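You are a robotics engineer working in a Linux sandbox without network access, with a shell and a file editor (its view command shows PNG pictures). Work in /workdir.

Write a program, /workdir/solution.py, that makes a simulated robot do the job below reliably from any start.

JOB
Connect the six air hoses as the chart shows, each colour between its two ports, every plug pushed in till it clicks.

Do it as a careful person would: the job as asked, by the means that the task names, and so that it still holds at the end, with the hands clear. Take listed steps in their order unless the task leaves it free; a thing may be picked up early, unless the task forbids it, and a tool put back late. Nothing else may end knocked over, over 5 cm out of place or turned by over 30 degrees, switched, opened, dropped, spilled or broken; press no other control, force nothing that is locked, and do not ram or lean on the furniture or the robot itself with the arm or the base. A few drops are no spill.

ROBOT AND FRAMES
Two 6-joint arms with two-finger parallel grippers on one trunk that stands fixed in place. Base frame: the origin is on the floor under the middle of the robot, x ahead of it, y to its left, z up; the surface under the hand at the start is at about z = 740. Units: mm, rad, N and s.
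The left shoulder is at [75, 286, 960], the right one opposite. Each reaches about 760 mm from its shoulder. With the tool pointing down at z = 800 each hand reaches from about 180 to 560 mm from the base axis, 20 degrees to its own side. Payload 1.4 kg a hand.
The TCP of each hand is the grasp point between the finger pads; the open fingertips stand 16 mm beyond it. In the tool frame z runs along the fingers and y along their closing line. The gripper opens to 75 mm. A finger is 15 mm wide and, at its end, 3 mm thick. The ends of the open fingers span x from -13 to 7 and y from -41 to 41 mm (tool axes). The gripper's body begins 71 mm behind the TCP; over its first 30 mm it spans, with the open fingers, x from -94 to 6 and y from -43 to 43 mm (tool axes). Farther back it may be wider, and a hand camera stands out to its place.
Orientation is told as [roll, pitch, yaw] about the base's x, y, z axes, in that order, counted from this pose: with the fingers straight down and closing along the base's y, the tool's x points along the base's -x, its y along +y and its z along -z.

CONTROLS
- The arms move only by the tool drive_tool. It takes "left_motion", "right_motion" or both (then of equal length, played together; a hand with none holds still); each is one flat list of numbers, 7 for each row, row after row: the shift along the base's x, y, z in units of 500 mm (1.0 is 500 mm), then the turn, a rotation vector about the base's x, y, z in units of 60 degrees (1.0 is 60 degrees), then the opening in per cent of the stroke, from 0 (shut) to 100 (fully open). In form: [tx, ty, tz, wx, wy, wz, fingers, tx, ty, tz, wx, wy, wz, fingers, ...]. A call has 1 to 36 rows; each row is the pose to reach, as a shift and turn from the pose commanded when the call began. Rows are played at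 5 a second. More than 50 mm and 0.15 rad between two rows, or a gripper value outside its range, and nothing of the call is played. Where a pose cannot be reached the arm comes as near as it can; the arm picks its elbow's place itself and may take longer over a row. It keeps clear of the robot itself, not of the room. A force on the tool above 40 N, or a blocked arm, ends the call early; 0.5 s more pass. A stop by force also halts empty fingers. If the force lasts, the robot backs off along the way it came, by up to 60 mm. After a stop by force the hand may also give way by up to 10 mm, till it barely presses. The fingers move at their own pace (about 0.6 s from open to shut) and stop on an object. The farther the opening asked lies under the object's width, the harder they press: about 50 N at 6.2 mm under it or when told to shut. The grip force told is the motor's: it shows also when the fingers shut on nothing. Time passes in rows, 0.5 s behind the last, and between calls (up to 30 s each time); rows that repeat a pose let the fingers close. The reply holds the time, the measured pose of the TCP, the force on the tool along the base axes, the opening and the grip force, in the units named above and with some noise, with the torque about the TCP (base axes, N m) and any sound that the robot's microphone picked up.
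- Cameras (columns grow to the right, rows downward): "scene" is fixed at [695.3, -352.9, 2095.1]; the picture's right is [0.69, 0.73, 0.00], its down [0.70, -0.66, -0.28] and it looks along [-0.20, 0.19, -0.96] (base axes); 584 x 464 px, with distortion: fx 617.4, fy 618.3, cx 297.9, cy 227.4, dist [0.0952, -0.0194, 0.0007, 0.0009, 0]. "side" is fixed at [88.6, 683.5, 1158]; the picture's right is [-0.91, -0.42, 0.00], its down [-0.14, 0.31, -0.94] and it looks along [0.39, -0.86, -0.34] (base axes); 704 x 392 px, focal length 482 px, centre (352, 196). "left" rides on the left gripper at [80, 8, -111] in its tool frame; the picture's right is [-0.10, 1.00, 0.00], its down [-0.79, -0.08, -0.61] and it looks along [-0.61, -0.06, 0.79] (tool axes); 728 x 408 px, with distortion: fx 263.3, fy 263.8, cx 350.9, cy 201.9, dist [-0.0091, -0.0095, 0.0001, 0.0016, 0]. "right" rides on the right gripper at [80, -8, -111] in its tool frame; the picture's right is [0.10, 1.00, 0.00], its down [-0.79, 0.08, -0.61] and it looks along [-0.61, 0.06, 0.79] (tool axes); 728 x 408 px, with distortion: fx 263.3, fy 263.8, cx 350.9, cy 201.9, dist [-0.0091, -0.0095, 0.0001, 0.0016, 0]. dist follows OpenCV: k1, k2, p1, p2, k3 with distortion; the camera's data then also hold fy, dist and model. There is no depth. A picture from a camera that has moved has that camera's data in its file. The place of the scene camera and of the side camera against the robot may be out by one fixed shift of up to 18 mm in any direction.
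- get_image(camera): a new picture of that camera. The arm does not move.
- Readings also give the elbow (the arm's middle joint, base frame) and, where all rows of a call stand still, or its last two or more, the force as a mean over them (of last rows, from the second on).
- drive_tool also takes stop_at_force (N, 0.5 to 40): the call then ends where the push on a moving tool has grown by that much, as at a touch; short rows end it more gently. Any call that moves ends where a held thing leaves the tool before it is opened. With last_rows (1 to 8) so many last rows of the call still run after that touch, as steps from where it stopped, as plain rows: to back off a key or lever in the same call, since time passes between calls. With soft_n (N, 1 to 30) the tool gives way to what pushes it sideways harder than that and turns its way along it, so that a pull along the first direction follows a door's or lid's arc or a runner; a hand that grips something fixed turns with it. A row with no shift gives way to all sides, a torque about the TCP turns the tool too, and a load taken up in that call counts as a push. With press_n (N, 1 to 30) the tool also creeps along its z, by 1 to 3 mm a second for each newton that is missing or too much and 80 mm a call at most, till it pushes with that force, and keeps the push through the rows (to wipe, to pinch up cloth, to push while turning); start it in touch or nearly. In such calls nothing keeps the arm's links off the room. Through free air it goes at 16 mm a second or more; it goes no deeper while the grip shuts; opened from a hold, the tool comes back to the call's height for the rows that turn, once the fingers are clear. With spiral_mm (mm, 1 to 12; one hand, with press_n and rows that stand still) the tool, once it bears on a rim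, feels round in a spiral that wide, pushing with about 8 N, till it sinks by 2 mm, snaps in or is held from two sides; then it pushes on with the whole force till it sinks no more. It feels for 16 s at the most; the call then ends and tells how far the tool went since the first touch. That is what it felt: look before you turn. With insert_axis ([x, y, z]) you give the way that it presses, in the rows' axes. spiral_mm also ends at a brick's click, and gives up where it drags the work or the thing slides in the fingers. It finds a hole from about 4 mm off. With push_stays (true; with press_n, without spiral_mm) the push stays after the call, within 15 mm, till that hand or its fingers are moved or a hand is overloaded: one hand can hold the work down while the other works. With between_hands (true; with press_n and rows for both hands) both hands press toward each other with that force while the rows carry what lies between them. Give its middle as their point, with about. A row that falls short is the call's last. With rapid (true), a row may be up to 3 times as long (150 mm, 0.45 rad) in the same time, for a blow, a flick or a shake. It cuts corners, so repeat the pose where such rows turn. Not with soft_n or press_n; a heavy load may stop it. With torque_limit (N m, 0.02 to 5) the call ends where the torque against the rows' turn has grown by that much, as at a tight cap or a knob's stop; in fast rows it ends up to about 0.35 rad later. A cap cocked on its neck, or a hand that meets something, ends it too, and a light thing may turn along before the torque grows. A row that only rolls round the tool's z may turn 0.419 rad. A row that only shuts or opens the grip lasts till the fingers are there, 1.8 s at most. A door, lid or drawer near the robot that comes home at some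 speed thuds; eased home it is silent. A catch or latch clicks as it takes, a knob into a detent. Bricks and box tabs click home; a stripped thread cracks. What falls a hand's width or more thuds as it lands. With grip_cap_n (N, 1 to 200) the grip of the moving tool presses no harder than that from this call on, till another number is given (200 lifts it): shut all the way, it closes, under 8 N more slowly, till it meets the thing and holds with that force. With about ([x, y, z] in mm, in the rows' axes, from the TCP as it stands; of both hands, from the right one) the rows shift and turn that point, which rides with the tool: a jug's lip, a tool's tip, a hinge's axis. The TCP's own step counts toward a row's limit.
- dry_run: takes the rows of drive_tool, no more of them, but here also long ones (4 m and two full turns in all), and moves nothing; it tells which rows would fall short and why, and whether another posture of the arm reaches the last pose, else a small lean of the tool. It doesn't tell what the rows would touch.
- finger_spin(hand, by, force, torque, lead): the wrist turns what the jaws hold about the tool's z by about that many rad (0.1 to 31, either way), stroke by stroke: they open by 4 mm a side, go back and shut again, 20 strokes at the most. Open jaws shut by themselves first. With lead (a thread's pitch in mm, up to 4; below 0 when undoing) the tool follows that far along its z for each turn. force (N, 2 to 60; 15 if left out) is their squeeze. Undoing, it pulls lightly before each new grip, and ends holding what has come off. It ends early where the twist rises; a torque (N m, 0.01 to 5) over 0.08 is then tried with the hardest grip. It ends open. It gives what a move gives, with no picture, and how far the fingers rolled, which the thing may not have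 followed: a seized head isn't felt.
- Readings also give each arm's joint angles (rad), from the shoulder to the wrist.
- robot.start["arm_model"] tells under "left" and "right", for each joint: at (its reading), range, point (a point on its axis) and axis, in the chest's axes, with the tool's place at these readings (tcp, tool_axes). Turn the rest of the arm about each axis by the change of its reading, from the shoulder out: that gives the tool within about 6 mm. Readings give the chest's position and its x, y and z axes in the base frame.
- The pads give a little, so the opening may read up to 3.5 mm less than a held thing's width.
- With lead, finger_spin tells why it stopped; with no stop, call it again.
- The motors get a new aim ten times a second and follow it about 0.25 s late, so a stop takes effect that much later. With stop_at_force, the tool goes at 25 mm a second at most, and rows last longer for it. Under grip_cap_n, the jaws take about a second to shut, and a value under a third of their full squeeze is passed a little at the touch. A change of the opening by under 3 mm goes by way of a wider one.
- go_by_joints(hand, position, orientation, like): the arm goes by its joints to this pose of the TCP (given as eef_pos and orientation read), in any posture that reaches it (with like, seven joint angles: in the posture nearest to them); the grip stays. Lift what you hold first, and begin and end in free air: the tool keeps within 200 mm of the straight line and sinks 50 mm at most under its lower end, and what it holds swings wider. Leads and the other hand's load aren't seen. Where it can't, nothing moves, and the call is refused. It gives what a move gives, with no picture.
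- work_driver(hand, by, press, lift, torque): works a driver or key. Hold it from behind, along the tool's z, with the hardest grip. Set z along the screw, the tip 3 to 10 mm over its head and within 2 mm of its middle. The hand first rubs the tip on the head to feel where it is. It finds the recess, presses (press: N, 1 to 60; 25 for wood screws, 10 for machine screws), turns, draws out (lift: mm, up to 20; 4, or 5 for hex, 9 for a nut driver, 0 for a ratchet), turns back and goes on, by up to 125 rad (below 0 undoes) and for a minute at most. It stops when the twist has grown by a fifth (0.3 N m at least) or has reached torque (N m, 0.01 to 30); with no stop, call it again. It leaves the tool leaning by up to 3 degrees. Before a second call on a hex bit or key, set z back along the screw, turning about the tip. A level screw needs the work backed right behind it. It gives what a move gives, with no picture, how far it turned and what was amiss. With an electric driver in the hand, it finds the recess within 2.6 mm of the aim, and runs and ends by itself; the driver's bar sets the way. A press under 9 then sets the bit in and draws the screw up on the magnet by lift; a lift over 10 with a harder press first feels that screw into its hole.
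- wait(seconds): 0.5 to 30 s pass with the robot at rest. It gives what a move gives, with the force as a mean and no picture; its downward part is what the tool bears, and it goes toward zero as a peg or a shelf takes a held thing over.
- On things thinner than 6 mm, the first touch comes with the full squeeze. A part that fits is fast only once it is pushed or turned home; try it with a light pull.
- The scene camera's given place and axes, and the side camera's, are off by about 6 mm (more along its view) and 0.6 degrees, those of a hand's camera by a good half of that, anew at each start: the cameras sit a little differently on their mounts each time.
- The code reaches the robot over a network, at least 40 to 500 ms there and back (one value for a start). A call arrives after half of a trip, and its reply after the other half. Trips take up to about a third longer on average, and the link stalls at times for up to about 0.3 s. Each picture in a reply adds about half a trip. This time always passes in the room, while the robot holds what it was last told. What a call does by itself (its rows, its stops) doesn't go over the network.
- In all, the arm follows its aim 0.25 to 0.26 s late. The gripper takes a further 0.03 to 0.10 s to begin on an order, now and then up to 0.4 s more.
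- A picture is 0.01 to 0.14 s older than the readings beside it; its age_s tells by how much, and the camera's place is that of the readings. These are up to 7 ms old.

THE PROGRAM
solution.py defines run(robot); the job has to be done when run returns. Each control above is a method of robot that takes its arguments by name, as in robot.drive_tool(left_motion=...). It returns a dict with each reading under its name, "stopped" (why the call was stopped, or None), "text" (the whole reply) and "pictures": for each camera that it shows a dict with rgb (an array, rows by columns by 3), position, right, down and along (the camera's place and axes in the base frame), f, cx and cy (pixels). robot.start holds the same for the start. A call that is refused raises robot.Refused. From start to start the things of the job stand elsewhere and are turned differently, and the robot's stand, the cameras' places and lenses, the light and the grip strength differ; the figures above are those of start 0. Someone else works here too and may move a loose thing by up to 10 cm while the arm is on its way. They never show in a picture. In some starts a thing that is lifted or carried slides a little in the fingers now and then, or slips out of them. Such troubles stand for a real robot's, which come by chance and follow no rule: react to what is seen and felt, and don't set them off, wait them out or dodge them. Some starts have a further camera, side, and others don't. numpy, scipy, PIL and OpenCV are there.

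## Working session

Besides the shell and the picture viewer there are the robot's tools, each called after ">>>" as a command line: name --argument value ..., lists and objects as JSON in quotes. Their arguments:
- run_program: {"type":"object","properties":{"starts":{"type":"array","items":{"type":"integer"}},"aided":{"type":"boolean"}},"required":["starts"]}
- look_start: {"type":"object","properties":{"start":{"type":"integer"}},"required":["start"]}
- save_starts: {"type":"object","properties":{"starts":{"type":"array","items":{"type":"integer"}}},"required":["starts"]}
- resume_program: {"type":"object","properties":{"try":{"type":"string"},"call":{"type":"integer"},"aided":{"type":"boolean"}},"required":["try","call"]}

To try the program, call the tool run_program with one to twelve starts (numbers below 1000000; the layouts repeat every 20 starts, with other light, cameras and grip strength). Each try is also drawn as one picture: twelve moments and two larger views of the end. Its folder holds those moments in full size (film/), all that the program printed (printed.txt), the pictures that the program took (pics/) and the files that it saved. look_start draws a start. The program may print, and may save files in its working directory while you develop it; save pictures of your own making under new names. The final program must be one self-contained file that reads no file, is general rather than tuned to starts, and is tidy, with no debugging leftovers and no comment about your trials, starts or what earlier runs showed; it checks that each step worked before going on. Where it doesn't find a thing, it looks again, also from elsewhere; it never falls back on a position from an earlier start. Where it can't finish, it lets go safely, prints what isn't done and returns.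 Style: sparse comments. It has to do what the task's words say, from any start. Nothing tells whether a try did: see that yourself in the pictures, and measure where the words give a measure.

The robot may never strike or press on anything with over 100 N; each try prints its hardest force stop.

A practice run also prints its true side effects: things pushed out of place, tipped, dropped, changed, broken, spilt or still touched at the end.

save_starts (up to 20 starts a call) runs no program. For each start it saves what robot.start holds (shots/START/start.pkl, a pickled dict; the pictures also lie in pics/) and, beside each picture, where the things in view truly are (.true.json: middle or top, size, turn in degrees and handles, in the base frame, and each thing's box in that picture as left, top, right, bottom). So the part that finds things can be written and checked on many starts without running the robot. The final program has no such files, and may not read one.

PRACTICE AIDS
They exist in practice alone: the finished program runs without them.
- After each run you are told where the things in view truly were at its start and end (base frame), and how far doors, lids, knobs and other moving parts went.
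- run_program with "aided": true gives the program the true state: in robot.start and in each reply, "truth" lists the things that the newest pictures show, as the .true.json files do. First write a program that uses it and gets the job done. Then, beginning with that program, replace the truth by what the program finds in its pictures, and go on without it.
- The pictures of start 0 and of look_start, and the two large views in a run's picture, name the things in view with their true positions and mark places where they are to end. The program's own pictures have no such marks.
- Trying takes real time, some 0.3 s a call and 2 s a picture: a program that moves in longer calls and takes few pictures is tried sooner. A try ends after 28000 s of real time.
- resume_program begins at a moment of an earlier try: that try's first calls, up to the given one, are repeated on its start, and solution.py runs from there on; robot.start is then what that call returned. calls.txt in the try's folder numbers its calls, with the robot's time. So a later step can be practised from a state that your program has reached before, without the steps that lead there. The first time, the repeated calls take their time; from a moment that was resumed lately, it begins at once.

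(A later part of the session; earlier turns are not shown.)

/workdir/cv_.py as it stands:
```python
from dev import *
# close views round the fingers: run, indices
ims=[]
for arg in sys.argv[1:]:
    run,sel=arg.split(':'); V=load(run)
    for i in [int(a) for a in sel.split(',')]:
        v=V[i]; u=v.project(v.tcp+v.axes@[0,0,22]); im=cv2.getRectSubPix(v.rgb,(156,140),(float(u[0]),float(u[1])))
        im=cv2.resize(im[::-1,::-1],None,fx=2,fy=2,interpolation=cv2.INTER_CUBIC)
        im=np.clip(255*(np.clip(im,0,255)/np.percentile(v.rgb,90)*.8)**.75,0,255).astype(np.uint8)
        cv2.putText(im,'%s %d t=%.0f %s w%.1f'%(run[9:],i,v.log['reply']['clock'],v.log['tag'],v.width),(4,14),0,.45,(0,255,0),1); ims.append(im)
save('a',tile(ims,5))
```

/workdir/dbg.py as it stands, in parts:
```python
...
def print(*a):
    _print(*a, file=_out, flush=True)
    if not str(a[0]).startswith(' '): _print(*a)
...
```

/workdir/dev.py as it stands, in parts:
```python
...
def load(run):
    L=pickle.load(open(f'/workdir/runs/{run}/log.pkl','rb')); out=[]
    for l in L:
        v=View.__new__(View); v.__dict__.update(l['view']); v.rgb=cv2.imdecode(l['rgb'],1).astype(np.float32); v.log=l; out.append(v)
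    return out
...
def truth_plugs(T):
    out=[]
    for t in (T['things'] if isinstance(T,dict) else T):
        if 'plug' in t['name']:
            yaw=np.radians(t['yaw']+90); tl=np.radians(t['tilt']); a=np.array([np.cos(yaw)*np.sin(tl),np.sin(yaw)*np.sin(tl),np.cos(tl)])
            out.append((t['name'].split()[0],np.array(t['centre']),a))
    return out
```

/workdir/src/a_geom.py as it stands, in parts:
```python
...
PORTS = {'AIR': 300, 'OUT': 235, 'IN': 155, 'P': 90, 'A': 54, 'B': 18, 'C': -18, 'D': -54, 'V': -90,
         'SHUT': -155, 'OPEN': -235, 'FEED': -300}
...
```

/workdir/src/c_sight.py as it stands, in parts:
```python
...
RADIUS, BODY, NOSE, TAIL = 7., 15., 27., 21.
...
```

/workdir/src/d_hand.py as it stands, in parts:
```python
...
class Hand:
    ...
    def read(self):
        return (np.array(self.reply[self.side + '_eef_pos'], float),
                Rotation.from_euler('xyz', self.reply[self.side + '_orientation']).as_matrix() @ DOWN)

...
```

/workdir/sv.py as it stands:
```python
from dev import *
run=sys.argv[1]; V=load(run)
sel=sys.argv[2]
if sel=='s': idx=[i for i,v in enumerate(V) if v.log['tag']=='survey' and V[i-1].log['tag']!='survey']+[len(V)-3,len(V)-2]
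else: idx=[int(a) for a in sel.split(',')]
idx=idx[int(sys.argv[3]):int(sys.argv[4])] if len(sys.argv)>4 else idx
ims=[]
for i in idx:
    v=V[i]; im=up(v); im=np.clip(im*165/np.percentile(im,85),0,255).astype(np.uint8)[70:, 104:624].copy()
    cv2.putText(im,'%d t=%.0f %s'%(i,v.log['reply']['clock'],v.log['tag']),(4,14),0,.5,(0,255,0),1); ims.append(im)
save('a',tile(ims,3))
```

```bash
cd /workdir && grep -n "^R " runs/006_start5/debug.txt; python - <<'E'
from dev import *
for run,t0,t1 in (('006_start5',270,330),('006_start1',215,242),('006_start1',360,425),('006_start9',45,105),('006_start14',340,400)):
    V=load(run)
    print(run,[(i,v.log['tag']) for i,v in enumerate(V) if t0<v.log['reply']['clock']<t1])
E
```

```text
56:R AIR l cost 0.5 picked in t=53
86:R P l cost 0.0 picked in t=78
121:R B l cost 0.2 picked in t=107
156:R IN l cost 2.0 picked in t=136
188:R FEED r cost 0.0 picked in t=162
218:R V r cost 0.0 picked in t=187
249:R C l cost 1.1 picked in t=215
280:R OPEN r cost 13.3 picked in t=243
310:R D r cost 3.2 picked in t=268
372:R SHUT r cost 14.0 picked FAILED t=328
402:R SHUT r cost 16.1 picked in t=354
433:R A l cost 8.0 picked in t=382
463:R OUT l cost 16.8 picked in t=407
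006_start5 [(78, 'survey'), (79, 'pick'), (80, 'pick'), (81, 'pick'), (82, 'insert SHUT'), (83, 'insert SHUT'), (84, 'insert SHUT'), (85, 'insert SHUT'), (86, 'insert SHUT'), (87, 'insert SHUT'), (88, 'insert SHUT'), (89, 'insert SHUT'), (90, 'insert SHUT'), (91, 'insert SHUT'), (92, 'survey')]
006_start1 [(49, 'survey'), (50, 'survey'), (51, 'survey'), (52, 'survey'), (53, 'pick'), (54, 'pick'), (55, 'pick')]
006_start1 [(79, 'insert D'), (80, 'insert D'), (81, 'insert D'), (82, 'insert D'), (83, 'insert D'), (84, 'insert D')]
006_start9 [(15, 'insert AIR'), (16, 'insert AIR'), (17, 'insert AIR'), (18, 'insert AIR'), (19, 'insert AIR'), (20, 'insert AIR'), (21, 'insert AIR'), (22, 'insert AIR'), (23, 'insert AIR'), (24, 'insert AIR')]
006_start14 [(88, 'insert C'), (89, 'insert C'), (90, 'insert C'), (91, 'insert C'), (92, 'insert C'), (93, 'insert C'), (94, 'insert C'), (95, 'insert C'), (96, 'insert C'), (97, 'insert C')]
```

```bash
cd /workdir && python cv_.py 006_start9:13,14,15,16,17 006_start5:79,81,82,83,85 006_start1:77,78,79,80,82 006_start14:85,87,88,89,91 006_start1:53,54,55,56,57
```

```text
(no output)
```

View /workdir/v/a.png

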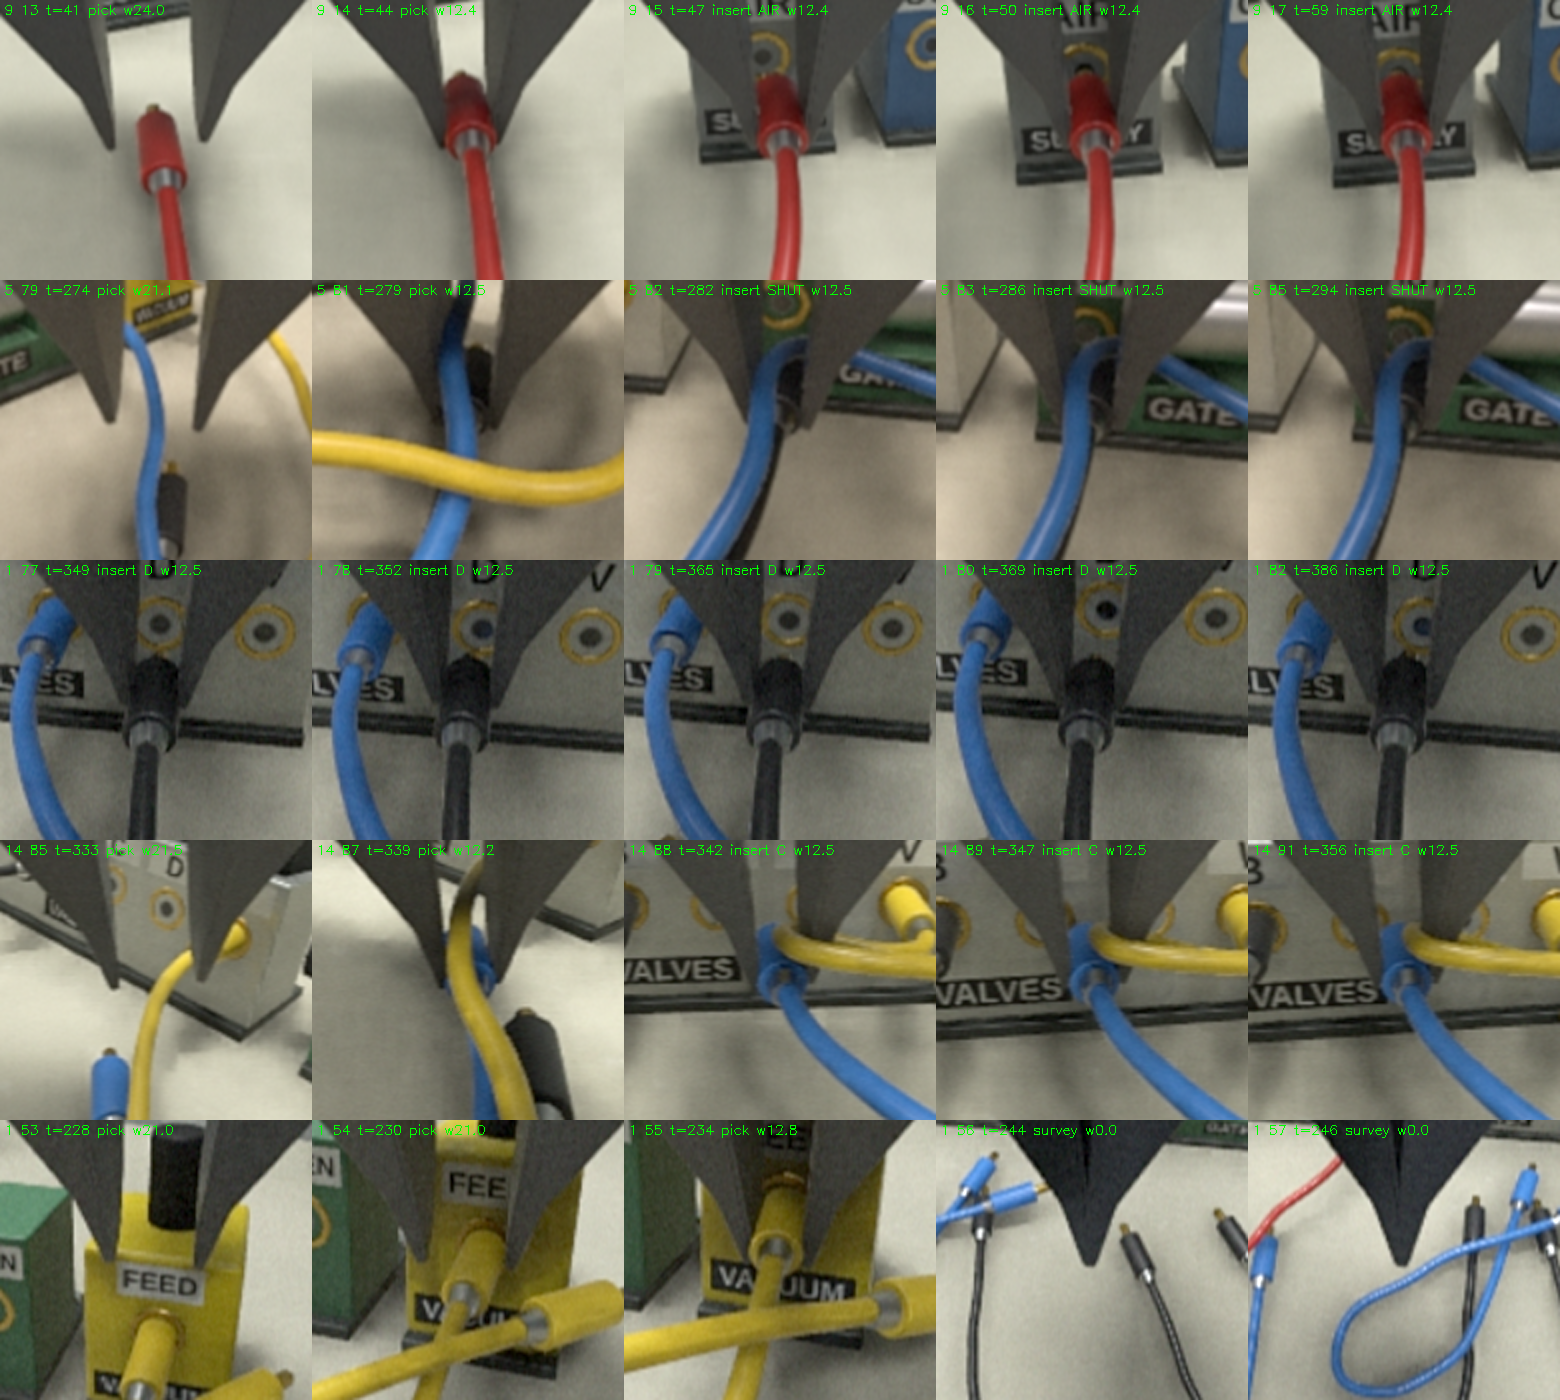

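```bash
cd /workdir && cat > m16.py <<'E'
from dev import *
import re
rows=[]
for s in (4,5,9,1,0,14):
    run='006_start%d'%s; V=load(run)
    # rack origin from truth
    T=V[-1].log['truth']
    names=set()
    org=None
    for v in V:
        T=v.log['truth']
        if not T: continue
        for t in (T['things'] if isinstance(T,dict) else T):
            names.add(t['name'])
    if s==4: print(names); print([t for t in (T['things'] if isinstance(T,dict) else T)][:30])
    break
E
python m16.py | cut -c1-3000; grep -n "org\|origin" m1[0-5].py | head
```

```text
{'red hose plug', 'blue air hose', 'black hose plug', 'blue hose plug', 'red air hose', 'yellow air hose', 'black air hose'}
[{'name': 'red air hose', 'centre': [390.0, 134.0, 776.0], 'corners': [[463.0, 248.0, 785.0], [380.0, 194.0, 776.0], [348.0, 79.0, 770.0], [463.0, 40.0, 785.0]], 'top_z': 785.0}, {'name': 'red hose plug', 'centre': [484.0, 40.0, 785.0], 'size': [14.0, 14.0, 46.0], 'yaw': -90.0, 'tilt': 90, 'foot_top_z': [778.0, 792.0]}, {'name': 'red hose plug', 'centre': [484.0, 249.0, 785.0], 'size': [14.0, 14.0, 46.0], 'yaw': -86.0, 'tilt': 91, 'foot_top_z': [778.0, 792.0]}, {'name': 'blue air hose', 'centre': [388.0, 110.0, 773.0], 'corners': [[463.0, 185.0, 785.0], [339.0, 158.0, 762.0], [345.0, 86.0, 761.0], [463.0, 5.0, 785.0]], 'top_z': 785.0}, {'name': 'blue hose plug', 'centre': [484.0, 5.0, 785.0], 'size': [14.0, 14.0, 46.0], 'yaw': -93.0, 'tilt': 90, 'foot_top_z': [776.0, 794.0]}, {'name': 'blue hose plug', 'centre': [484.0, 185.0, 785.0], 'size': [14.0, 14.0, 46.0], 'yaw': -90.0, 'tilt': 90, 'foot_top_z': [778.0, 792.0]}, {'name': 'black air hose', 'centre': [382.0, 37.0, 766.0], 'corners': [[463.0, 105.0, 785.0], [329.0, 67.0, 749.0], [333.0, 1.0, 750.0], [463.0, -32.0, 785.0]], 'top_z':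 785.0}, {'name': 'black hose plug', 'centre': [484.0, -32.0, 785.0], 'size': [14.0, 14.0, 46.0], 'yaw': -90.0, 'tilt': 90, 'foot_top_z': [776.0, 793.0]}, {'name': 'black hose plug', 'centre': [484.0, 105.0, 785.0], 'size': [14.0, 14.0, 46.0], 'yaw': -90.0, 'tilt': 90, 'foot_top_z': [777.0, 793.0]}, {'name': 'blue air hose', 'centre': [407.0, -171.0, 781.0], 'corners': [[463.0, -69.0, 785.0], [388.0, -107.0, 773.0], [363.0, -197.0, 777.0], [460.0, -283.0, 785.0]], 'top_z': 793.0}, {'name': 'blue hose plug', 'centre': [484.0, -69.0, 785.0], 'size': [14.0, 14.0, 46.0], 'yaw': -88.0, 'tilt': 90, 'foot_top_z': [777.0, 792.0]}, {'name': 'blue hose plug', 'centre': [481.0, -284.0, 785.0], 'size': [14.0, 14.0, 46.0], 'yaw': -93.0, 'tilt': 90, 'foot_top_z': [778.0, 792.0]}, {'name': 'black air hose', 'centre': [384.0, -173.0, 766.0], 'corners': [[463.0, -105.0, 785.0], [318.0, -167.0, 746.0], [332.0, -212.0, 747.0], [463.0, -205.0, 784.0]], 'top_z': 785.0}, {'name': 'black hose plug', 'centre': [484.0, -105.0, 785.0], 'size': [14.0, 14.0, 46.0], 'yaw': -87.0, 'tilt': 90, 'foot_top_z': [777.0, 794.0]}, {'name': 'black hose plug', 'centre': [484.0, -205.0, 785.0], 'size': [14.0, 14.0, 46.0], 'yaw': -89.0, 'tilt': 91, 'foot_top_z': [775.0, 795.0]}, {'name': 'yellow air hose', 'centre': [392.0, -230.0, 779.0], 'corners': [[462.0, -138.0, 784.0], [386.0, -140.0, 776.0], [400.0, -315.0, 779.0], [463.0, -348.0, 785.0]], 'top_z': 785.0}]
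```

```bash
cd /workdir && cat >> dev.py <<'E'
def origin_of(V):
    "rack origin in the base frame from seated plugs"
    P=np.array([c for v in V[-3:] for n,c,a in truth_plugs(v.log['truth']) if abs(c[2]-785)<1.1 and a[0]>.99])
    best=max((sum(min(abs(c[1]-y0-p) for p in PORTS.values())<1.6 for c in P),y0) for y0 in [c[1]-p for c in P for p in PORTS.values() if abs(c[1]-p)<115])
    d=[c[1]-min(PORTS.values(),key=lambda p:abs(c[1]-best[1]-p)) for c in P]
    return np.array([np.median(P[:,0])+11.3,np.median(d),740])
def held_truth(v,org):
    T=v.log['truth']
    if not T: return None
    c=[(np.linalg.norm(c-org-v.tcp),n,c-org,a) for n,c,a in truth_plugs(T)]
    if not c: return None
    d,n,c,a=min(c,key=lambda x:x[0])
    if d>25: return None
    mid=c-4*a
    return n,v.axes.T@(mid-v.tcp),v.axes.T@a
E
cat > m16.py <<'E'
from dev import *
import re
for s in (4,5,9,1,0,14):
    run='006_start%d'%s; V=load(run); org=origin_of(V); print(run,org)
    L=open(f'runs/{run}/debug.txt').read().split('\n')
    noses={}
    for l in L:
        m=re.match(r'  look (\d+)',l)
        if m: k=int(m[1])
        if l.startswith(' nose ['): noses[k]=np.array([float(a) for a in l[7:-1].split()])
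    for k,nose in noses.items():
        out=''
        for j in (k,k+1,k+2):
            if j>k and not V[j].log['tag'].startswith('insert'): break
            h=held_truth(V[j],org)
            if h: out+=' | %s p%5.1f y%5.1f'%(np.round(h[1]+NOSE*h[2]-nose,1),np.degrees(np.arctan2(h[2][2],-h[2][0])),np.degrees(np.arcsin(h[2][1])))
        if out: print(k,V[k+1].log['tag'][7:],nose,out)
E
python m16.py
```

```text
006_start4 [495.3 -50.  740. ]
14 AIR [-27.8   0.   23.8]  | [ 1.2  0.2 -0.9] p 24.3 y  0.7 | [ 0.9 -0.  -0.8] p 23.5 y  0.8 | [ 1.   0.2 -0.5] p 25.5 y -0.0
21 P [-32.2   0.   28.6]  | [ 1.1  0.7 -1.2] p 24.2 y  0.5 | [ 1.8 -0.5 -1.1] p 24.1 y -0.4 | [ 1.5 -0.2 -1.1] p 24.1 y -0.0
28 OUT [-29.   -0.   23.9]  | [ 0.9  0.3 -0.8] p 24.3 y  0.5 | [ 1.6  0.1 -0.4] p 24.9 y  0.8 | [ 1.4 -0.1 -1.5] p 25.1 y  0.8
35 A [-29.1   0.   27. ]  | [ 1.1 -0.8 -0.4] p 24.2 y -0.2 | [ 1.4  0.1 -0.4] p 23.7 y  0.2 | [ 1.1  0.1 -0. ] p 23.8 y -0.1
42 B [-29.4  -0.   25.3]  | [ 0.7 -0.4  0.3] p 24.8 y  1.0 | [0.8 0.1 0.7] p 24.9 y  0.1 | [0.8 0.  0.4] p 25.1 y  0.8
49 IN [-28.3   0.   23.3]  | [ 1.2  0.1 -1.3] p 23.5 y -0.5 | [ 1.  -0.2 -0.8] p 23.1 y -0.1 | [ 0.4 -0.2 -1.2] p 23.1 y -0.0
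70 C [-29.8   0.   23.3]  | [ 1.  -0.4 -0.3] p 25.4 y -0.5 | [ 1.  -0.3 -0.6] p 25.3 y  0.1 | [-0.1 -0.2 -1.5] p 23.5 y -0.1
77 OPEN [-27.8   0.   26.7]  | [-0.3  0.6 -1.4] p 25.7 y  0.6 | [-0.3 -0.  -1.1] p 24.8 y  0.3 | [-0.3 -0.3 -1.5] p 25.2 y -0.0
84 D [-29.7  -0.   26.8]  | [ 0.8 -0.4 -0.6] p 24.8 y -1.2 | [-0.2 -0.2 -3.1] p 19.5 y -0.5 | [ 0.5 -0.8 -0.4] p 26.6 y -0.9
91 SHUT [-29.7   0.   29.3]  | [ 2.4 -2.2  0.5] p 30.0 y -2.6 | [ 0.9 -1.8 -0.5] p 25.4 y -3.6 | [ 0.9 -0.9 -0.3] p 27.3 y -2.7
006_start5 [545.3  50.  740. ]
14 AIR [-28.8   0.   24.2]  | [ 1.9 -0.8 -1.3] p 24.5 y -0.3 | [ 1.6 -1.  -1.8] p 23.9 y -0.5 | [ 1.1 -0.2 -1.4] p 24.0 y -0.3
21 P [-29.8   0.   24.9]  | [ 1.1 -0.  -1.1] p 24.1 y  0.7 | [ 1.7 -0.  -0.5] p 25.5 y  0.1 | [ 1.7 -0.2 -1.4] p 23.8 y -0.1
30 B [-29.4   0.   24. ]  | [ 0.8  0.3 -0.9] p 24.1 y  1.0 | [-0.4  0.9 -1.5] p 23.9 y  0.7 | [ 0.3  0.2 -1.5] p 23.9 y  0.5
39 IN [-29.1   0.   26.9]  | [ 1.  -0.1 -1.1] p 23.8 y  0.3 | [ 1.6  0.7 -0.1] p 25.1 y  0.5 | [ 1.   0.  -0.4] p 24.9 y  0.1
60 C [-29.2  -0.   23.7]  | [ 1.2 -0.1 -0.4] p 25.1 y -0.7 | [ 0.6 -0.3 -0.4] p 25.1 y -0.2 | [ 0.7  0.3 -0.8] p 25.0 y  0.2
67 OPEN [-28.    0.   28.1]  | [ 1.2 -0.4 -1.2] p 26.2 y -0.4 | [ 1.6  0.2 -2.1] p 26.2 y  0.0 | [ 1.2  0.  -2. ] p 25.8 y -0.2
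74 D [-29.3  -0.   31.4]  | [ 0.  -0.  -0.8] p 30.5 y  0.0 | [-0.5  0.6 -2.4] p 30.2 y  0.3 | [ 0.2  0.3 -2.7] p 30.2 y  0.1
81 SHUT [-28.3  -0.   24.2]  | [-0.  -0.4 -0.4] p 24.3 y -0.8 | [-0.7 -0.2 -2.8] p 20.1 y -1.0 | [-0.3 -0.8 -1.5] p 22.6 y -0.6
96 SHUT [-28.1   0.   27.5]  | [ 0.9 -0.1 -1.5] p 25.7 y  0.4 | [ 0.6 -0.1 -1.8] p 24.9 y -0.1 | [ 0.9  0.2 -1.9] p 25.2 y -0.3
103 A [-27.   -0.   24.1]  | [ 1.  -0.3 -0.9] p 24.6 y -0.4 | [-0.4  0.  -2.6] p 20.3 y  0.2 | [ 0.3 -0.1 -1.2] p 24.3 y -0.1
110 OUT [-31.5   0.   31.8]  | [ 0.7  2.1 -1.4] p 29.2 y  2.9 | [1.9 1.6 0. ] p 32.4 y  2.5 | [ 1.7  1.5 -0.7] p 30.5 y  2.1
006_start9 [495.3 -50.  740. ]
14 AIR [-26.9   0.   23.9]  | [ 2.9  0.6 -1.7] p 25.8 y  0.8 | [ 1.   0.2 -1.7] p 23.6 y  0.2 | [ 0.8 -0.2 -1.6] p 25.1 y  0.1
29 A [-26.9  -0.   24.1]  | [ 2.6  0.2 -2. ] p 24.3 y  0.4 | [ 2.8 -0.  -1.6] p 26.6 y -0.1 | [ 2.3  0.1 -3. ] p 23.9 y  0.3
42 OUT [-29.2  -0.   24.4]  | [ 0.5  0.9 -0.9] p 23.8 y  0.3 | [ 0.5 -0.1 -1.7] p 23.0 y -0.2 | [ 1.7 -0.3 -0.9] p 25.3 y  0.2
49 B [-28.    0.   24.1]  | [-0.4  0.4 -0.8] p 24.8 y -0.5 | [-0.9  0.  -1.2] p 24.6 y -0.4 | [-0.7  0.5 -2.1] p 22.9 y  0.1
56  [-28.1  -0.   27. ]  | [-0.7 -0.3  0.6] p 25.2 y -0.8
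61 IN [-28.5   0.   24.7]  | [ 0.2  0.8 -1.1] p 24.0 y  0.7 | [ 1.2  0.7 -1.1] p 25.0 y  0.6 | [ 1.2 -0.4 -1.4] p 24.9 y  0.0
82 C [-29.    0.   24.1]  | [ 1.7  0.3 -1.6] p 24.2 y -0.1 | [ 1.  -0.2 -1.8] p 25.1 y -0.2 | [ 0.7  0.3 -1.8] p 25.2 y -0.1
89 OPEN [-28.4   0.   27.6]  | [-0.4 -0.7 -1.5] p 25.5 y  0.1 | [-0.5  0.1 -0.9] p 24.7 y  0.1 | [-0.5  0.2 -1.4] p 25.3 y -0.4
96 SHUT [-30.9  -0.   27.6]  | [ 0.7 -0.5 -1. ] p 24.4 y -0.4 | [ 0.4  0.3 -1.2] p 25.1 y  0.1 | [-0.2 -0.  -0.8] p 25.2 y  0.0
105 D [-30.6   0.   32.5]  | [-0.   0.9 -1. ] p 30.4 y  1.6 | [-0.3  1.3  0.2] p 31.4 y  1.8 | [-0.4  1.4 -0. ] p 31.4 y  1.9
112 AIR [-28.4  -0.   27.8]  | [ 2.7 -1.  -2. ] p 25.3 y -0.4 | [ 1.7 -0.7 -2.1] p 25.1 y -0.9 | [ 1.6  0.8 -2.3] p 23.8 y -0.3
006_start1 [545.3 -50.  740. ]
14 AIR [-32.6   0.   25.5]  | [ 1.  -0.2 -1.4] p 23.9 y  0.2 | [ 0.5 -0.  -1.3] p 24.8 y  0.1 | [ 1.4 -0.5 -0.8] p 24.9 y -0.1
21 P [-29.7   0.   30.8]  | [ 1.6  0.1 -1.3] p 30.9 y -0.6 | [ 2.  -0.  -0.9] p 31.3 y -0.1 | [ 1.2 -0.2 -1.6] p 30.9 y  0.0
60 OPEN [-23.7  -0.   30.2]  | [ 40.3  -0.9 -24.8] p-150.9 y -1.4 | [ 40.3  -0.3 -25.1] p-151.2 y -0.3 | [ 39.9  -0.8 -24.8] p-150.5 y -1.2
67 C [-33.1   0.   24.3]  | [ 41.9   0.1 -21.4] p-150.8 y  1.3 | [ 42.6  -0.2 -21.3] p-150.7 y  0.8 | [ 42.7   0.1 -21.2] p-150.9 y  1.1
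74 D [-29.4   0.   25.2]  | [ 0.5 -0.1 -0.9] p 24.4 y -0.0 | [-0.3 -0.4 -1.7] p 25.7 y  0.1 | [-0.6  0.2 -2.4] p 24.0 y  0.0
89 A [-27.1  -0.   28.9]  | [ 0.6 -1.2 -1.7] p 23.7 y -2.2 | [ 0.2  1.7 -3.5] p 19.1 y  4.8 | [ 0.2  2.1 -3.5] p 19.0 y  5.8
96 OUT [-27.5   0.   23.7]  | [ 1.3 -0.3 -1. ] p 25.0 y -0.9 | [ 2.  -1.2 -1.2] p 26.2 y -1.2 | [ 1.3 -0.6 -1.6] p 24.9 y -1.0
103 IN [-28.1  -0.   26.5]  | [ 1.4  0.3 -0.7] p 24.0 y  0.7 | [ 1.7 -0.2 -0.8] p 25.1 y -0.3 | [ 1.8  0.4 -0.9] p 23.3 y  0.2
110 B [-30.6  -0.   33.4]  | [ 0.2 -0.7 -1.3] p 30.1 y  1.3 | [ 0.5  0.6 -1.9] p 30.4 y  0.8 | [ 0.5 -0.3 -2.1] p 29.8 y -0.1
117 SHUT [-28.6  -0.   23.6]  | [ 0.4 -0.8  0.3] p 26.3 y -1.3 | [-0.5 -0.7  0.1] p 26.3 y -0.6 | [-0.1 -0.5 -0.5] p 26.1 y -0.3
129 D [-30.6  -0.   32.6]  | [-0.2  1.2  0.1] p 30.5 y  2.0 | [-1.6  2.2 -2.7] p 23.9 y  3.6 | [-1.2  1.4 -1.1] p 28.1 y  2.5
006_start0 [ 545.3 -100.   740. ]
14 AIR [-28.5   0.   23.7]  | [ 2.2 -0.8 -0.4] p 24.2 y -0.2 | [ 1.5 -0.2  0.2] p 25.1 y  0.2 | [ 1.4  0.  -0.1] p 25.3 y -0.2
21 P [-29.1   0.   24. ]  | [ 2.7 -0.4 -0.3] p 24.2 y -0.1 | [ 2.2  0.2 -0.1] p 24.5 y -0.2 | [ 1.7 -0.2 -0.1] p 24.0 y  0.1
30 B [-31.9   0.   31.5]  | [ 40.8   0.4 -23.1] p-156.2 y -0.1 | [ 41.4   1.2 -22.6] p-156.1 y  1.6 | [ 40.9   0.7 -22.9] p-156.1 y  1.2
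76 C [-28.6  -0.   22.7]  | [ 0.7 -0.5  0.2] p 24.2 y -0.7 | [ 0.6 -0.1 -0.6] p 23.9 y -0.2 | [ 1.2 -0.5 -0.5] p 23.8 y -0.3
83 OPEN [-28.8   0.   22.9]  | [ 0.7 -0.5  0.2] p 23.7 y -0.2 | [ 0.5 -0.3 -0.3] p 23.3 y -0.2 | [0.9 0.1 0.5] p 25.2 y  0.1
90 D [-29.8   0.   24. ]  | [ 1.9  0.5 -0.6] p 24.0 y  0.1 | [ 1.3  0.5 -1.1] p 23.7 y  0.0 | [ 1.1  0.6 -1.1] p 23.7 y -0.1
107 SHUT [-28.9   0.   27. ]  | [-0.1  0.4 -1. ] p 22.5 y  0.8 | [ 0.5  0.3 -1.7] p 21.9 y  0.6 | [ 0.2  0.4 -1.6] p 21.9 y -0.2
006_start14 [495.3 100.  740. ]
14 AIR [-29.2  -0.   24.2]  | [ 1.6  0.5 -2.7] p 22.9 y  0.4 | [ 2.2  0.6 -3.2] p 23.0 y  1.1 | [ 2.5  0.3 -3.2] p 22.7 y  1.0
21 P [-28.8   0.   24.6]  | [ 1.1  0.4 -2.2] p 24.6 y  0.2 | [ 0.7  0.3 -1.8] p 23.8 y -0.2 | [ 1.1  0.1 -1.8] p 23.9 y  0.2
28 OUT [-28.3   0.   24.4]  | [ 1.8 -0.9 -1.8] p 24.2 y -0.6 | [ 1.6 -0.  -2. ] p 23.9 y -0.4 | [ 2.7 -0.  -1.6] p 24.9 y -0.2
50 B [-29.2   0.   23.6]  | [ 0.5 -0.  -1.6] p 24.1 y  0.0 | [ 1.  -0.7 -0.7] p 25.2 y -0.4 | [ 0.5  0.1 -1.7] p 23.7 y  0.1
57 IN [-29.7  -0.   28.8]  | [ 0.4  0.4 -0.9] p 30.7 y  0.9 | [-0.9  0.7 -3.1] p 24.0 y  1.6 | [-0.4  0.5 -3.2] p 24.2 y  1.3
80 OPEN [-28.5   0.   24.5]  | [ 42.5  -0.6 -20.9] p-153.4 y -0.8 | [ 43.3  -0.3 -20.5] p-154.9 y -0.5 | [ 43.1   0.2 -20.7] p-154.6 y -0.1
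87 C [-27.7   0.   31.6]  | [ 40.    0.4 -23.8] p-149.8 y  1.2 | [ 40.9  -0.1 -24.2] p-150.1 y  0.3 | [ 40.6   0.1 -24.3] p-149.6 y -0.4
107  [-28.4   0.   26.3]  | [ 41.7   0.6 -20.3] p-157.5 y  0.9
114 SHUT [-32.3   0.   29.8]  | [-3.9 -3.1 -5.4] p  9.1 y -4.4 | [ 0.8 -1.8  3.9] p 33.7 y -2.7 | [-0.2 -1.7  3.3] p 32.0 y -2.8
132 D [-24.6  -0.   35. ]  | [-0.1  1.1  1.1] p 32.6 y  1.9
```

```bash
cd /workdir && grep -n "look 7[2-9] \|look 80 " runs/006_start1/debug.txt | cut -c1-200; sed -n '/look 74 /,/look 80 /p' runs/006_start1/debug.txt | cut -c1-250; grep -h pushed runs/006_start{4,5,9}/debug.txt | tr '\n' '|'; sed -n '/look 14 /,/look 17 /p' runs/006_start9/debug.txt | cut -c1-420
```

```text
279:  look 72 call 206 right marks 16 tcp [-120.7 -141.3   71. ] [ -0.5 -24.3  24.5] slack [-0.3 -0.1 -0. ] [-0.3 -0.2  0.1] cpu 0.1
282:  look 73 call 208 right marks 13 tcp [-119.1 -140.9   34.1] [ -0.6 -24.3  24.6] slack [ 0.  -0.5  0.1] [-0.3 -0.2  0.1] cpu 0.1
286:  look 74 call 211 right marks 11 tcp [-122.5 -140.6   17.2] [  0.3 -24.4  24.9] slack [ 0.2 -0.3 -0.2] [-0.3 -0.3  0.1] cpu 0.1
289:  look 75 call 213 right marks 24 tcp [-51.1 -53.6  57.6] [  0.2 -24.7  -0.2] slack [-0.6  0.  -0.7] [-0.1 -0.2  0.2] cpu 0.1
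292:  look 76 call 216 right marks 24 tcp [-39.9 -53.2  55.7] [  0.1 -24.   -0.1] slack [-0.5 -0.  -0.4] [-0.2 -0.2  0.2] cpu 0.1
301:  look 77 call 222 right marks 23 tcp [-47.3 -56.4  57.3] [ -0.2 -25.2   0. ] slack [ 0.  -0.7 -0.7] [-0.2 -0.3  0. ] cpu 0.1
304:  look 78 call 225 right marks 23 tcp [-41.5 -52.5  57.5] [  0.  -23.5  -0.1] slack [ 0.  -0.5 -0.2] [-0.1 -0.2  0.1] cpu 0.1
313:  look 79 call 231 right marks 25 tcp [-50.1 -54.9  57.4] [ -0.3 -24.8   0.2] slack [-0.1 -1.1 -0.8] [-0.2 -0.3  0. ] cpu 0.1
316:  look 80 call 234 right marks 21 tcp [-42.9 -52.8  51. ] [  0.1 -23.7  -0.1] slack [-0.4 -0.2 -1. ] [-0.2 -0.3  0.1] cpu 0.1
  look 74 call 211 right marks 11 tcp [-122.5 -140.6   17.2] [  0.3 -24.4  24.9] slack [ 0.2 -0.3 -0.2] [-0.3 -0.3  0.1] cpu 0.1
 nose [-29.4   0.   25.2]
  drive call 212 t=332.3 right at [-50.  -54.1  58.5] [  0.  -24.7  -0.1] lag [-2.1  0.  -2.5] [-0.   0.7  0.1] F [-2.2 -1.5 -0.3] w 12.5 51.5 {'step': 25}  
  look 75 call 213 right marks 24 tcp [-51.1 -53.6  57.6] [  0.2 -24.7  -0.2] slack [-0.6  0.  -0.7] [-0.1 -0.2  0.2] cpu 0.1
  drive call 214 t=334.3 right at [-45.  -54.7  55.5] [  0.1 -23.9  -0. ] lag [-2.2  0.7 -2. ] [-0.1  0.6  0.1] F [-4.3 -1.3 -0.3] w 12.5 50.8 {'step': 4}  
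  drive call 215 t=335.6 right at [-40.  -53.1  56. ] [  0.1 -24.   -0.1] lag [-2.3 -0.2 -2. ] [-0.2  0.6  0.2] F [-4.2 -1.8  0.3] w 12.5 50.9 {'step': 3}  
  look 76 call 216 right marks 24 tcp [-39.9 -53.2  55.7] [  0.1 -24.   -0.1] slack [-0.5 -0.  -0.4] [-0.2 -0.2  0.2] cpu 0.1
 nose at [-2.8  0.8  0.2]
  drive call 217 t=339.4 right at [-28.  -55.4  56.5] [ -0.3 -23.7  -0. ] lag [24.5  1.8  9.8] [ 0.6 -6.1 -1.2] F [-1.7  3.2 -1.6] w 12.5 50.6 {'step': 4}  
 entered [ 9.1 -1.6  0.3]
  drive call 218 t=342.1 right at [-14.5 -57.3  60.2] [ -0.9 -25.3  -0.1] lag [51.2  3.9 21.8] [  1.6 -13.   -2.6] F [-21.7  -3.4   3. ] w 12.5 51.2 {'step': 5}  
  drive call 219 t=343.8 right at [-13.6 -58.   60.4] [ -1.  -25.2  -0.1] lag [65.1  4.5 30.6] [  2.1 -16.7  -3.4] F [-24.   -0.9   6.2] w 12.5 50.9 {'step': 5}  
  drive call 220 t=345.3 right at [-12.7 -58.4  60.3] [ -1.3 -24.9  -0. ] lag [77.8  4.9 37. ] [  2.6 -20.2  -4. ] F [-21.6   2.   12. ] w 12.5 50.9 {'step': 5}  
 pushed [24.6 -5.   4.9] 34 False
  drive call 221 t=348.8 right at [-47.6 -55.3  58.1] [ -0.2 -25.1   0.1] lag [-3.5  1.3 -2.1] [ 0.2  1.  -0. ] F [-1.7 -2.3  0.4] w 12.5 51.0 {'step': 12}  
  look 77 call 222 right marks 23 tcp [-47.3 -56.4  57.3] [ -0.2 -25.2   0. ] slack [ 0.  -0.7 -0.7] [-0.2 -0.3  0. ] cpu 0.1
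  drive call 223 t=350.6 right at [-45.5 -53.5  58. ] [ -0.1 -23.7   0.2] lag [-3.1  0.8 -1.9] [ 0.3  0.7 -0.2] F [-2.2 -0.7  0. ] w 12.5 51.1 {'step': 4}  
  drive call 224 t=351.9 right at [-41.  -52.4  57.7] [ -0.1 -23.7  -0.1] lag [-2.2 -0.8 -1.5] [ 0.3  0.5 -0.1] F [-1.7 -1.1 -0.1] w 12.5 51.2 {'step': 3}  
  look 78 call 225 right marks 23 tcp [-41.5 -52.5  57.5] [  0.  -23.5  -0.1] slack [ 0.  -0.5 -0.2] [-0.1 -0.2  0.1] cpu 0.1
 nose at [-4.2  1.9  1.6]
  drive call 226 t=356.0 right at [-23.4 -55.9  62.7] [  0.  -24.9  -0.6] lag [20.1  1.6  6. ] [ 0.7 -5.1 -1. ] F [-2.3  1.4  0.5] w 12.5 50.9 {'step': 4}  
 entered [14.  -2.3  7.3]
  drive call 227 t=358.7 right at [-13.6 -57.7  61.6] [ -0.1 -25.6  -0.7] lag [49.4  3.4 24.1] [  1.5 -12.7  -2.7] F [-21.1  -1.4  -2.3] w 12.5 51.3 {'step': 5}  
  drive call 228 t=360.4 right at [-12.5 -58.6  61.9] [ -0.3 -25.4  -0.7] lag [63.9  4.1 32.2] [  2.  -16.6  -3.5] F [-14.4   3.7   3.4] w 12.5 51.0 {'step': 5}  
  drive call 229 t=361.9 right at [-11.7 -59.2  61.6] [ -0.6 -25.1  -0.7] lag [76.7  4.7 38.9] [  2.4 -20.1  -3.9] F [-21.2   1.6   8.6] w 12.5 50.6 {'step': 5}  
 pushed [25.7 -5.9  6.3] 34 False
  drive call 230 t=365.4 right at [-50.1 -54.   58. ] [ -0.3 -24.6   0.3] lag [-1.1 -0.  -2. ] [ 0.3  0.6 -0.2] F [-1.8 -0.5  0.6] w 12.5 50.6 {'step': 12}  
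  look 79 call 231 right marks 25 tcp [-50.1 -54.9  57.4] [ -0.3 -24.8   0.2] slack [-0.1 -1.1 -0.8] [-0.2 -0.3  0. ] cpu 0.1
  drive call 232 t=367.4 right at [-42.2 -53.5  55.2] [  0.3 -24.   -0.2] lag [-4.  -0.6 -3.4] [ 0.   0.6 -0.1] F [-3.3 -1.   0.2] w 12.5 51.2 {'step': 4}  
  drive call 233 t=368.6 right at [-41.6 -53.6  52.3] [  0.1 -23.8  -0.2] lag [-2.5 -1.  -1.9] [-0.   0.4  0.1] F [ 2.8  1.8 -0.4] w 12.5 50.7 {'step': 3}  
  look 80 call 234 right marks 21 tcp [-42.9 -52.8  51. ] [  0.1 -23.7  -0.1] slack [-0.4 -0.2 -1. ] [-0.2 -0.3  0.1] cpu 0.1
 pushed [16.7  1.6  0.8] 29 True| pushed [18.6  3.5  1.3] 29 True| pushed [17.2  1.4  0.1] 29 True| pushed [18.8  4.7  1. ] 29 True| pushed [17.8 -2.9  1.7] 29 True| pushed [17.3  2.   1.7] 29 True| pushed [16.   1.3  1.1] 29 True| pushed [16.6 -2.2  1.3] 29 True| pushed [18.4 -2.8  0.7] 29 True| pushed [16.5  0.1  0.4] 29 True| pushed [17.1 -2.6 -0.1] 29 True| pushed [17.7 -3.   2. ] 29 True| pushed [17.6 -0.6  1.4] 29 True| pushed [17.8  2.1  1.2] 29 True| pushed [17.1  2.5  0.8] 29 True| pushed [16.8  1.1  1.2] 29 True| pushed [17.  -1.4  1.2] 29 True| pushed [18.  -5.5  0.8] 29 True| pushed [17.5  3.3  1. ] 29 True| pushed [18.2 -2.3 -0.7] 29 True| pushed [18.6 -5.5  0.6] 29 True| pushed [18.  -4.3  0.3] 29 True| pushed [18.   4.3  0.6] 29 True| pushed [17.1  0.   1.7] 29 True| pushed [ 9.1  1.  -1.1] 29 False| pushed [ 9.8  1.8 -0.7] 29 False| pushed [ 8.5  0.6 -0.4] 29 False| pushed [20.3  5.  -0.6] 34 False| pushed [17.   0.9  0.2] 29 True| pushed [17.5 -3.8  1.1] 29 True| pushed [17.4  2.   0.5] 29 True| pushed [17.7  0.5  0.7] 29 True| pushed [17.5 -2.6  1.3] 29 True| pushed [18.9 -3.5  0.6] 29 True| pushed [15.5 -0.6 -0. ] 29 True| pushed [17.1 -2.3  0.3] 29 True| pushed [16.8 -4.2  0.8] 29 True| pushed [17.6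 -0.3  0.1] 29 True|  look 14 call 34 left marks 21 tcp [-120.1  337.1   16.7] [ -0.  -24.8 -16.8] slack [-0.1 -0.1 -1.3] [ 0.  -0.1  0. ] cpu 0.1
 nose [-26.9   0.   23.9]
  drive call 35 t=47.0 left at [-50.3 299.4  56.8] [ -0.1 -24.1   0.1] lag [ 1.   0.7 -1.1] [0.1 0.1 0. ] F [-3.5  0.2  0.6] w 12.4 59.9 {'step': 25}  
  look 15 call 36 left marks 19 tcp [-51.9 297.9  56.9] [ -0.1 -23.6  -0.1] slack [-0.7 -0.7  0.6] [-0.1  0.2 -0.1] cpu 0.1
  drive call 37 t=48.8 left at [-42.  300.8  54.6] [ -0.1 -23.7   0.3] lag [ 0.5 -0.4  0.1] [ 0.2 -0.2 -0.2] F [ 1.7 -1.1 -0.7] w 12.4 60.5 {'step': 4}  
  drive call 38 t=49.9 left at [-36.9 299.7  55. ] [ -0.2 -24.1  -0.1] lag [-0.  -0.1  0.8] [ 0.4 -0.1 -0. ] F [-3.4  0.9  1.3] w 12.4 59.7 {'step': 3}  
  look 16 call 39 left marks 15 tcp [-36.2 300.3  54.3] [ -0.  -24.1  -0.1] slack [-0.5 -0.5  0.5] [-0.1  0.3 -0. ] cpu 0.1
 nose at [-2.4 -0.1 -1.3]
  drive call 40 t=53.3 left at [-26.4 299.6  56.9] [  0.5 -23.7  -0.2] lag [30.2  0.2 12.7] [ 0.  -7.2  0.4] F [-4.2  0.  -5. ] w 12.4 59.9 {'step': 4}  
 entered [ 7.9 -0.3  0.8]
  drive call 41 t=56.0 left at [-19.7 300.2  56.9] [  0.8 -23.4   0.2] lag [66.7 -0.6 29.2] [ -0.2 -16.3   0.5] F [-25.2   0.6   5.7] w 12.4 59.9 {'step': 5}  
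  drive call 42 t=57.6 left at [-24.8 300.3  56. ] [  0.8 -22.    0.6] lag [0. 0. 0.] [0. 0. 0.] F [-0.7  0.1  0.5] w 12.4 59.8 {'step': 5} stopped in row 4 (left hand): the force on the tool passed its limit at 40 N (the readings 
 pushed [ 9.1  1.  -1.1] 29 False
  drive call 43 t=59.1 left at [-41.5 300.7  57. ] [  0.  -25.7   0.1] lag [-7.  -0.9 -1.2] [-0.1  1.7 -0.2] F [-2.2 -0.2  1.2] w 12.4 59.8 {'step': 12}  
  look 17 call 44 left marks 15 tcp [-40.6 301.1  56.8] [  0.1 -25.8   0.1] slack [-0.3 -0.1  0.6] [-0.1  0.2 -0. ] cpu 0.1
```

```bash
cd /workdir && cat > m17.py <<'E'
from dev import *
for run,idx in (('006_start1',range(74,85)),('006_start9',range(14,25))):
    V=load(run); org=origin_of(V)
    for j in idx:
        h=held_truth(V[j],org)
        if h: print(j,np.round(h[1]+NOSE*h[2],1),'p %.1f y %.1f'%(np.degrees(np.arctan2(h[2][2],-h[2][0])),np.degrees(np.arcsin(h[2][1]))), 'nose in rack', V[j].tcp+V[j].axes@(h[1]+NOSE*h[2]))
E
python m17.py; grep -n "pushed.*False" -B12 runs/006_start9/debug.txt | tail -16 | cut -c1-250; python cv_.py 006_start1:73,74,75,76,77 006_start9:13,14,15,16,17
```

```text
74 [-28.9  -0.1  24.3] p 24.4 y -0.0 nose in rack [ -89.45 -125.28    7.  ]
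75 [-29.7  -0.4  23.5] p 25.7 y 0.1 nose in rack [-14.3 -54.   48.6]
76 [-30.    0.2  22.8] p 24.0 y 0.0 nose in rack [ -3.3 -53.   47. ]
77 [-17.3  -0.2  24.4] p 26.2 y 1.0 nose in rack [-21.31 -56.6   42.6 ]
78 [-17.3  -0.1  23.3] p 23.5 y 1.1 nose in rack [-16.3 -52.6  43. ]
79 [-17.6   0.4  23.5] p 23.8 y 0.9 nose in rack [-24.31 -54.6   43.4 ]
80 [-18.1   0.2  22.4] p 21.7 y 1.0 nose in rack [-17.32 -52.6   37.8 ]
81 [-16.6  -0.1  23.9] p 26.6 y 0.9 nose in rack [-23.32 -54.6   42.2 ]
82 [-16.9   0.3  24.4] p 25.7 y 1.1 nose in rack [-15.32 -50.6   40.2 ]
83 [-16.2   0.4  24.7] p 28.1 y 0.1 nose in rack [-22.33 -52.    42.8 ]
84 [-17.5   0.5  23.8] p 25.7 y 1.0 nose in rack [-15.32 -56.6   40.2 ]
14 [-24.    0.6  22.2] p 25.8 y 0.8 nose in rack [-90.19 328.66   6.6 ]
15 [-25.9   0.2  22.2] p 23.6 y 0.2 nose in rack [-19.3 298.   47. ]
16 [-26.1  -0.2  22.3] p 25.1 y 0.1 nose in rack [ -3.3 300.   44.6]
17 [-25.3  -0.2  24. ] p 27.8 y -0.1 nose in rack [ -7.31 301.    46.2 ]
18 [-25.8   0.4  22.1] p 23.8 y 0.0 nose in rack [ -3.3 300.   48. ]
19 [-25.4  -0.3  23.7] p 27.9 y -0.1 nose in rack [ -7.31 300.    46.2 ]
20 [-26.6  -0.2  22.3] p 24.1 y 0.2 nose in rack [ -4.3 299.   43. ]
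21 [-25.7  -0.   23.8] p 26.7 y 0.1 nose in rack [ -7.3 300.   44.6]
22 [-26.   -0.1  22.7] p 24.2 y -0.1 nose in rack [ -4.3 302.   45. ]
23 [-25.3  -0.2  24. ] p 27.9 y -0.0 nose in rack [ -6.31 301.    45.2 ]
24 [-25.6  -0.5  22.5] p 24.2 y -0.2 nose in rack [ -5.3 298.   45. ]
82-  drive call 64 t=89.2 left at [-25.3 300.6  57. ] [ -0.1 -21.5  -0. ] lag [0. 0. 0.] [0. 0. 0.] F [-1.5 -0.5  1.1] w 12.4 60.2 {'step': 5} stopped in row 4 (left hand): the force on the tool passed its limit at 44 N (the readings 
83: pushed [ 8.5  0.6 -0.4] 29 False
--
112- nose [-26.9  -0.   24.1]
113-  drive call 86 t=119.5 left at [-43.5  54.1  57. ] [ -0.2 -25.6   0.3] lag [-6.  -0.3 -1.1] [ 0.2  1.7 -0.2] F [-3.   3.2 -0.3] w 12.4 59.8 {'step': 25}  
114-  look 30 call 87 left marks 30 tcp [-43.8  52.   57.5] [ -0.3 -25.6   0.2] slack [-0.4 -0.5  0.4] [ 0.  -0.2 -0.1] cpu 0.1
115-  drive call 88 t=120.9 left at [-40.8  53.4  57.3] [  0.1 -24.1   0.5] lag [-7.6  0.3 -2.4] [ 0.1  1.7 -0.7] F [-3.7  2.3  0.7] w 12.4 60.2 {'step': 4}  
116-  drive call 89 t=122.0 left at [-37.9  54.2  55.1] [ -0.  -23.8  -0.3] lag [-7.1  0.  -1.6] [ 0.1  1.7 -0.4] F [-3.9  2.9 -0.3] w 12.4 60.0 {'step': 3}  
117-  look 31 call 90 left marks 29 tcp [-37.4  54.1  54.3] [  0.1 -23.9  -0.3] slack [-0.3 -0.5  0. ] [ 0.  -0.2 -0.1] cpu 0.1
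118- nose at [-3.5  0.  -1.4]
119-  drive call 91 t=125.6 left at [-23.9  55.5  56. ] [  0.3 -24.3   0.1] lag [19.8 -1.2  8.4] [-0.3 -4.7  1.6] F [-9.7  1.4 -2.8] w 12.4 59.7 {'step': 4}  
120- entered [10.5  1.6  0.1]
121-  drive call 92 t=128.2 left at [-16.5  56.8  56.4] [  0.7 -24.4   0.3] lag [54.3 -1.4 22.1] [ -1.  -13.1   3.9] F [-16.4  -3.2   2.8] w 12.4 59.6 {'step': 5}  
122-  drive call 93 t=129.7 left at [-15.   57.9  55.8] [  1.1 -24.3   0.4] lag [70.1 -2.  29.3] [ -1.4 -17.2   4.7] F [-28.2   2.4   6.4] w 12.4 60.2 {'step': 5}  
123-  drive call 94 t=131.2 left at [-14.   58.3  55.4] [  1.5 -24.1   0.2] lag [83.8 -2.  35. ] [ -1.9 -20.8   5.7] F [-33.1   2.7  10.4] w 12.4 59.7 {'step': 5}  
124: pushed [20.3  5.  -0.6] 34 False
```

View /workdir/v/a.png

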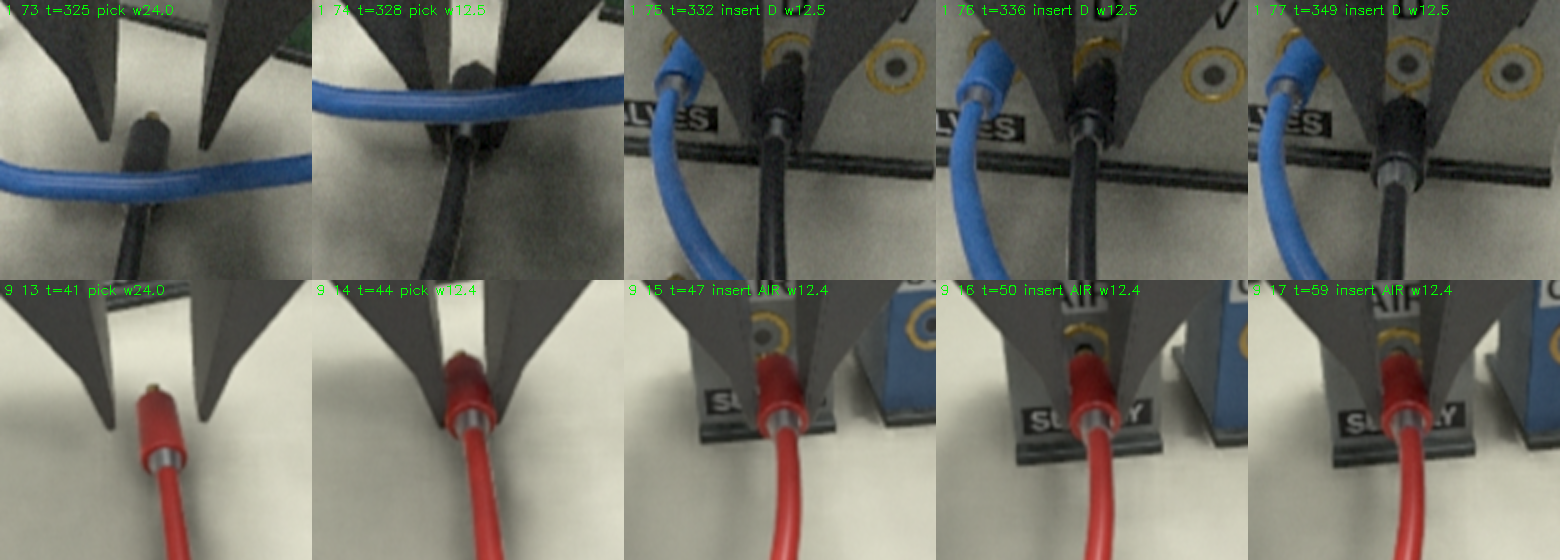

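```bash
cd /workdir && grep "^R " runs/006_start0/debug.txt | tr '\n' '|'; python sv.py 006_start0 s 0 15
```

```text
R AIR l cost 0.0 picked in t=62|R P l cost 0.0 picked in t=91|R B r cost 4.0 picked in t=147|R IN l cost 24.9 MISSED FAILED t=177|R IN l cost 20.5 MISSED FAILED t=202|R IN r cost 0.9 MISSED FAILED t=237|R V r cost 1.6 picked in t=268|R FEED r cost 0.0 picked in t=299|R C r cost 0.0 picked in t=330|R OPEN r cost 0.1 picked in t=363|R D r cost 1.0 picked in t=392|R SHUT r cost 9.7 MISSED FAILED t=410|R SHUT r cost 15.5 MISSED FAILED t=429|R SHUT r cost 19.0 picked in t=460|R OUT l cost 84.2 MISSED FAILED t=482|
```

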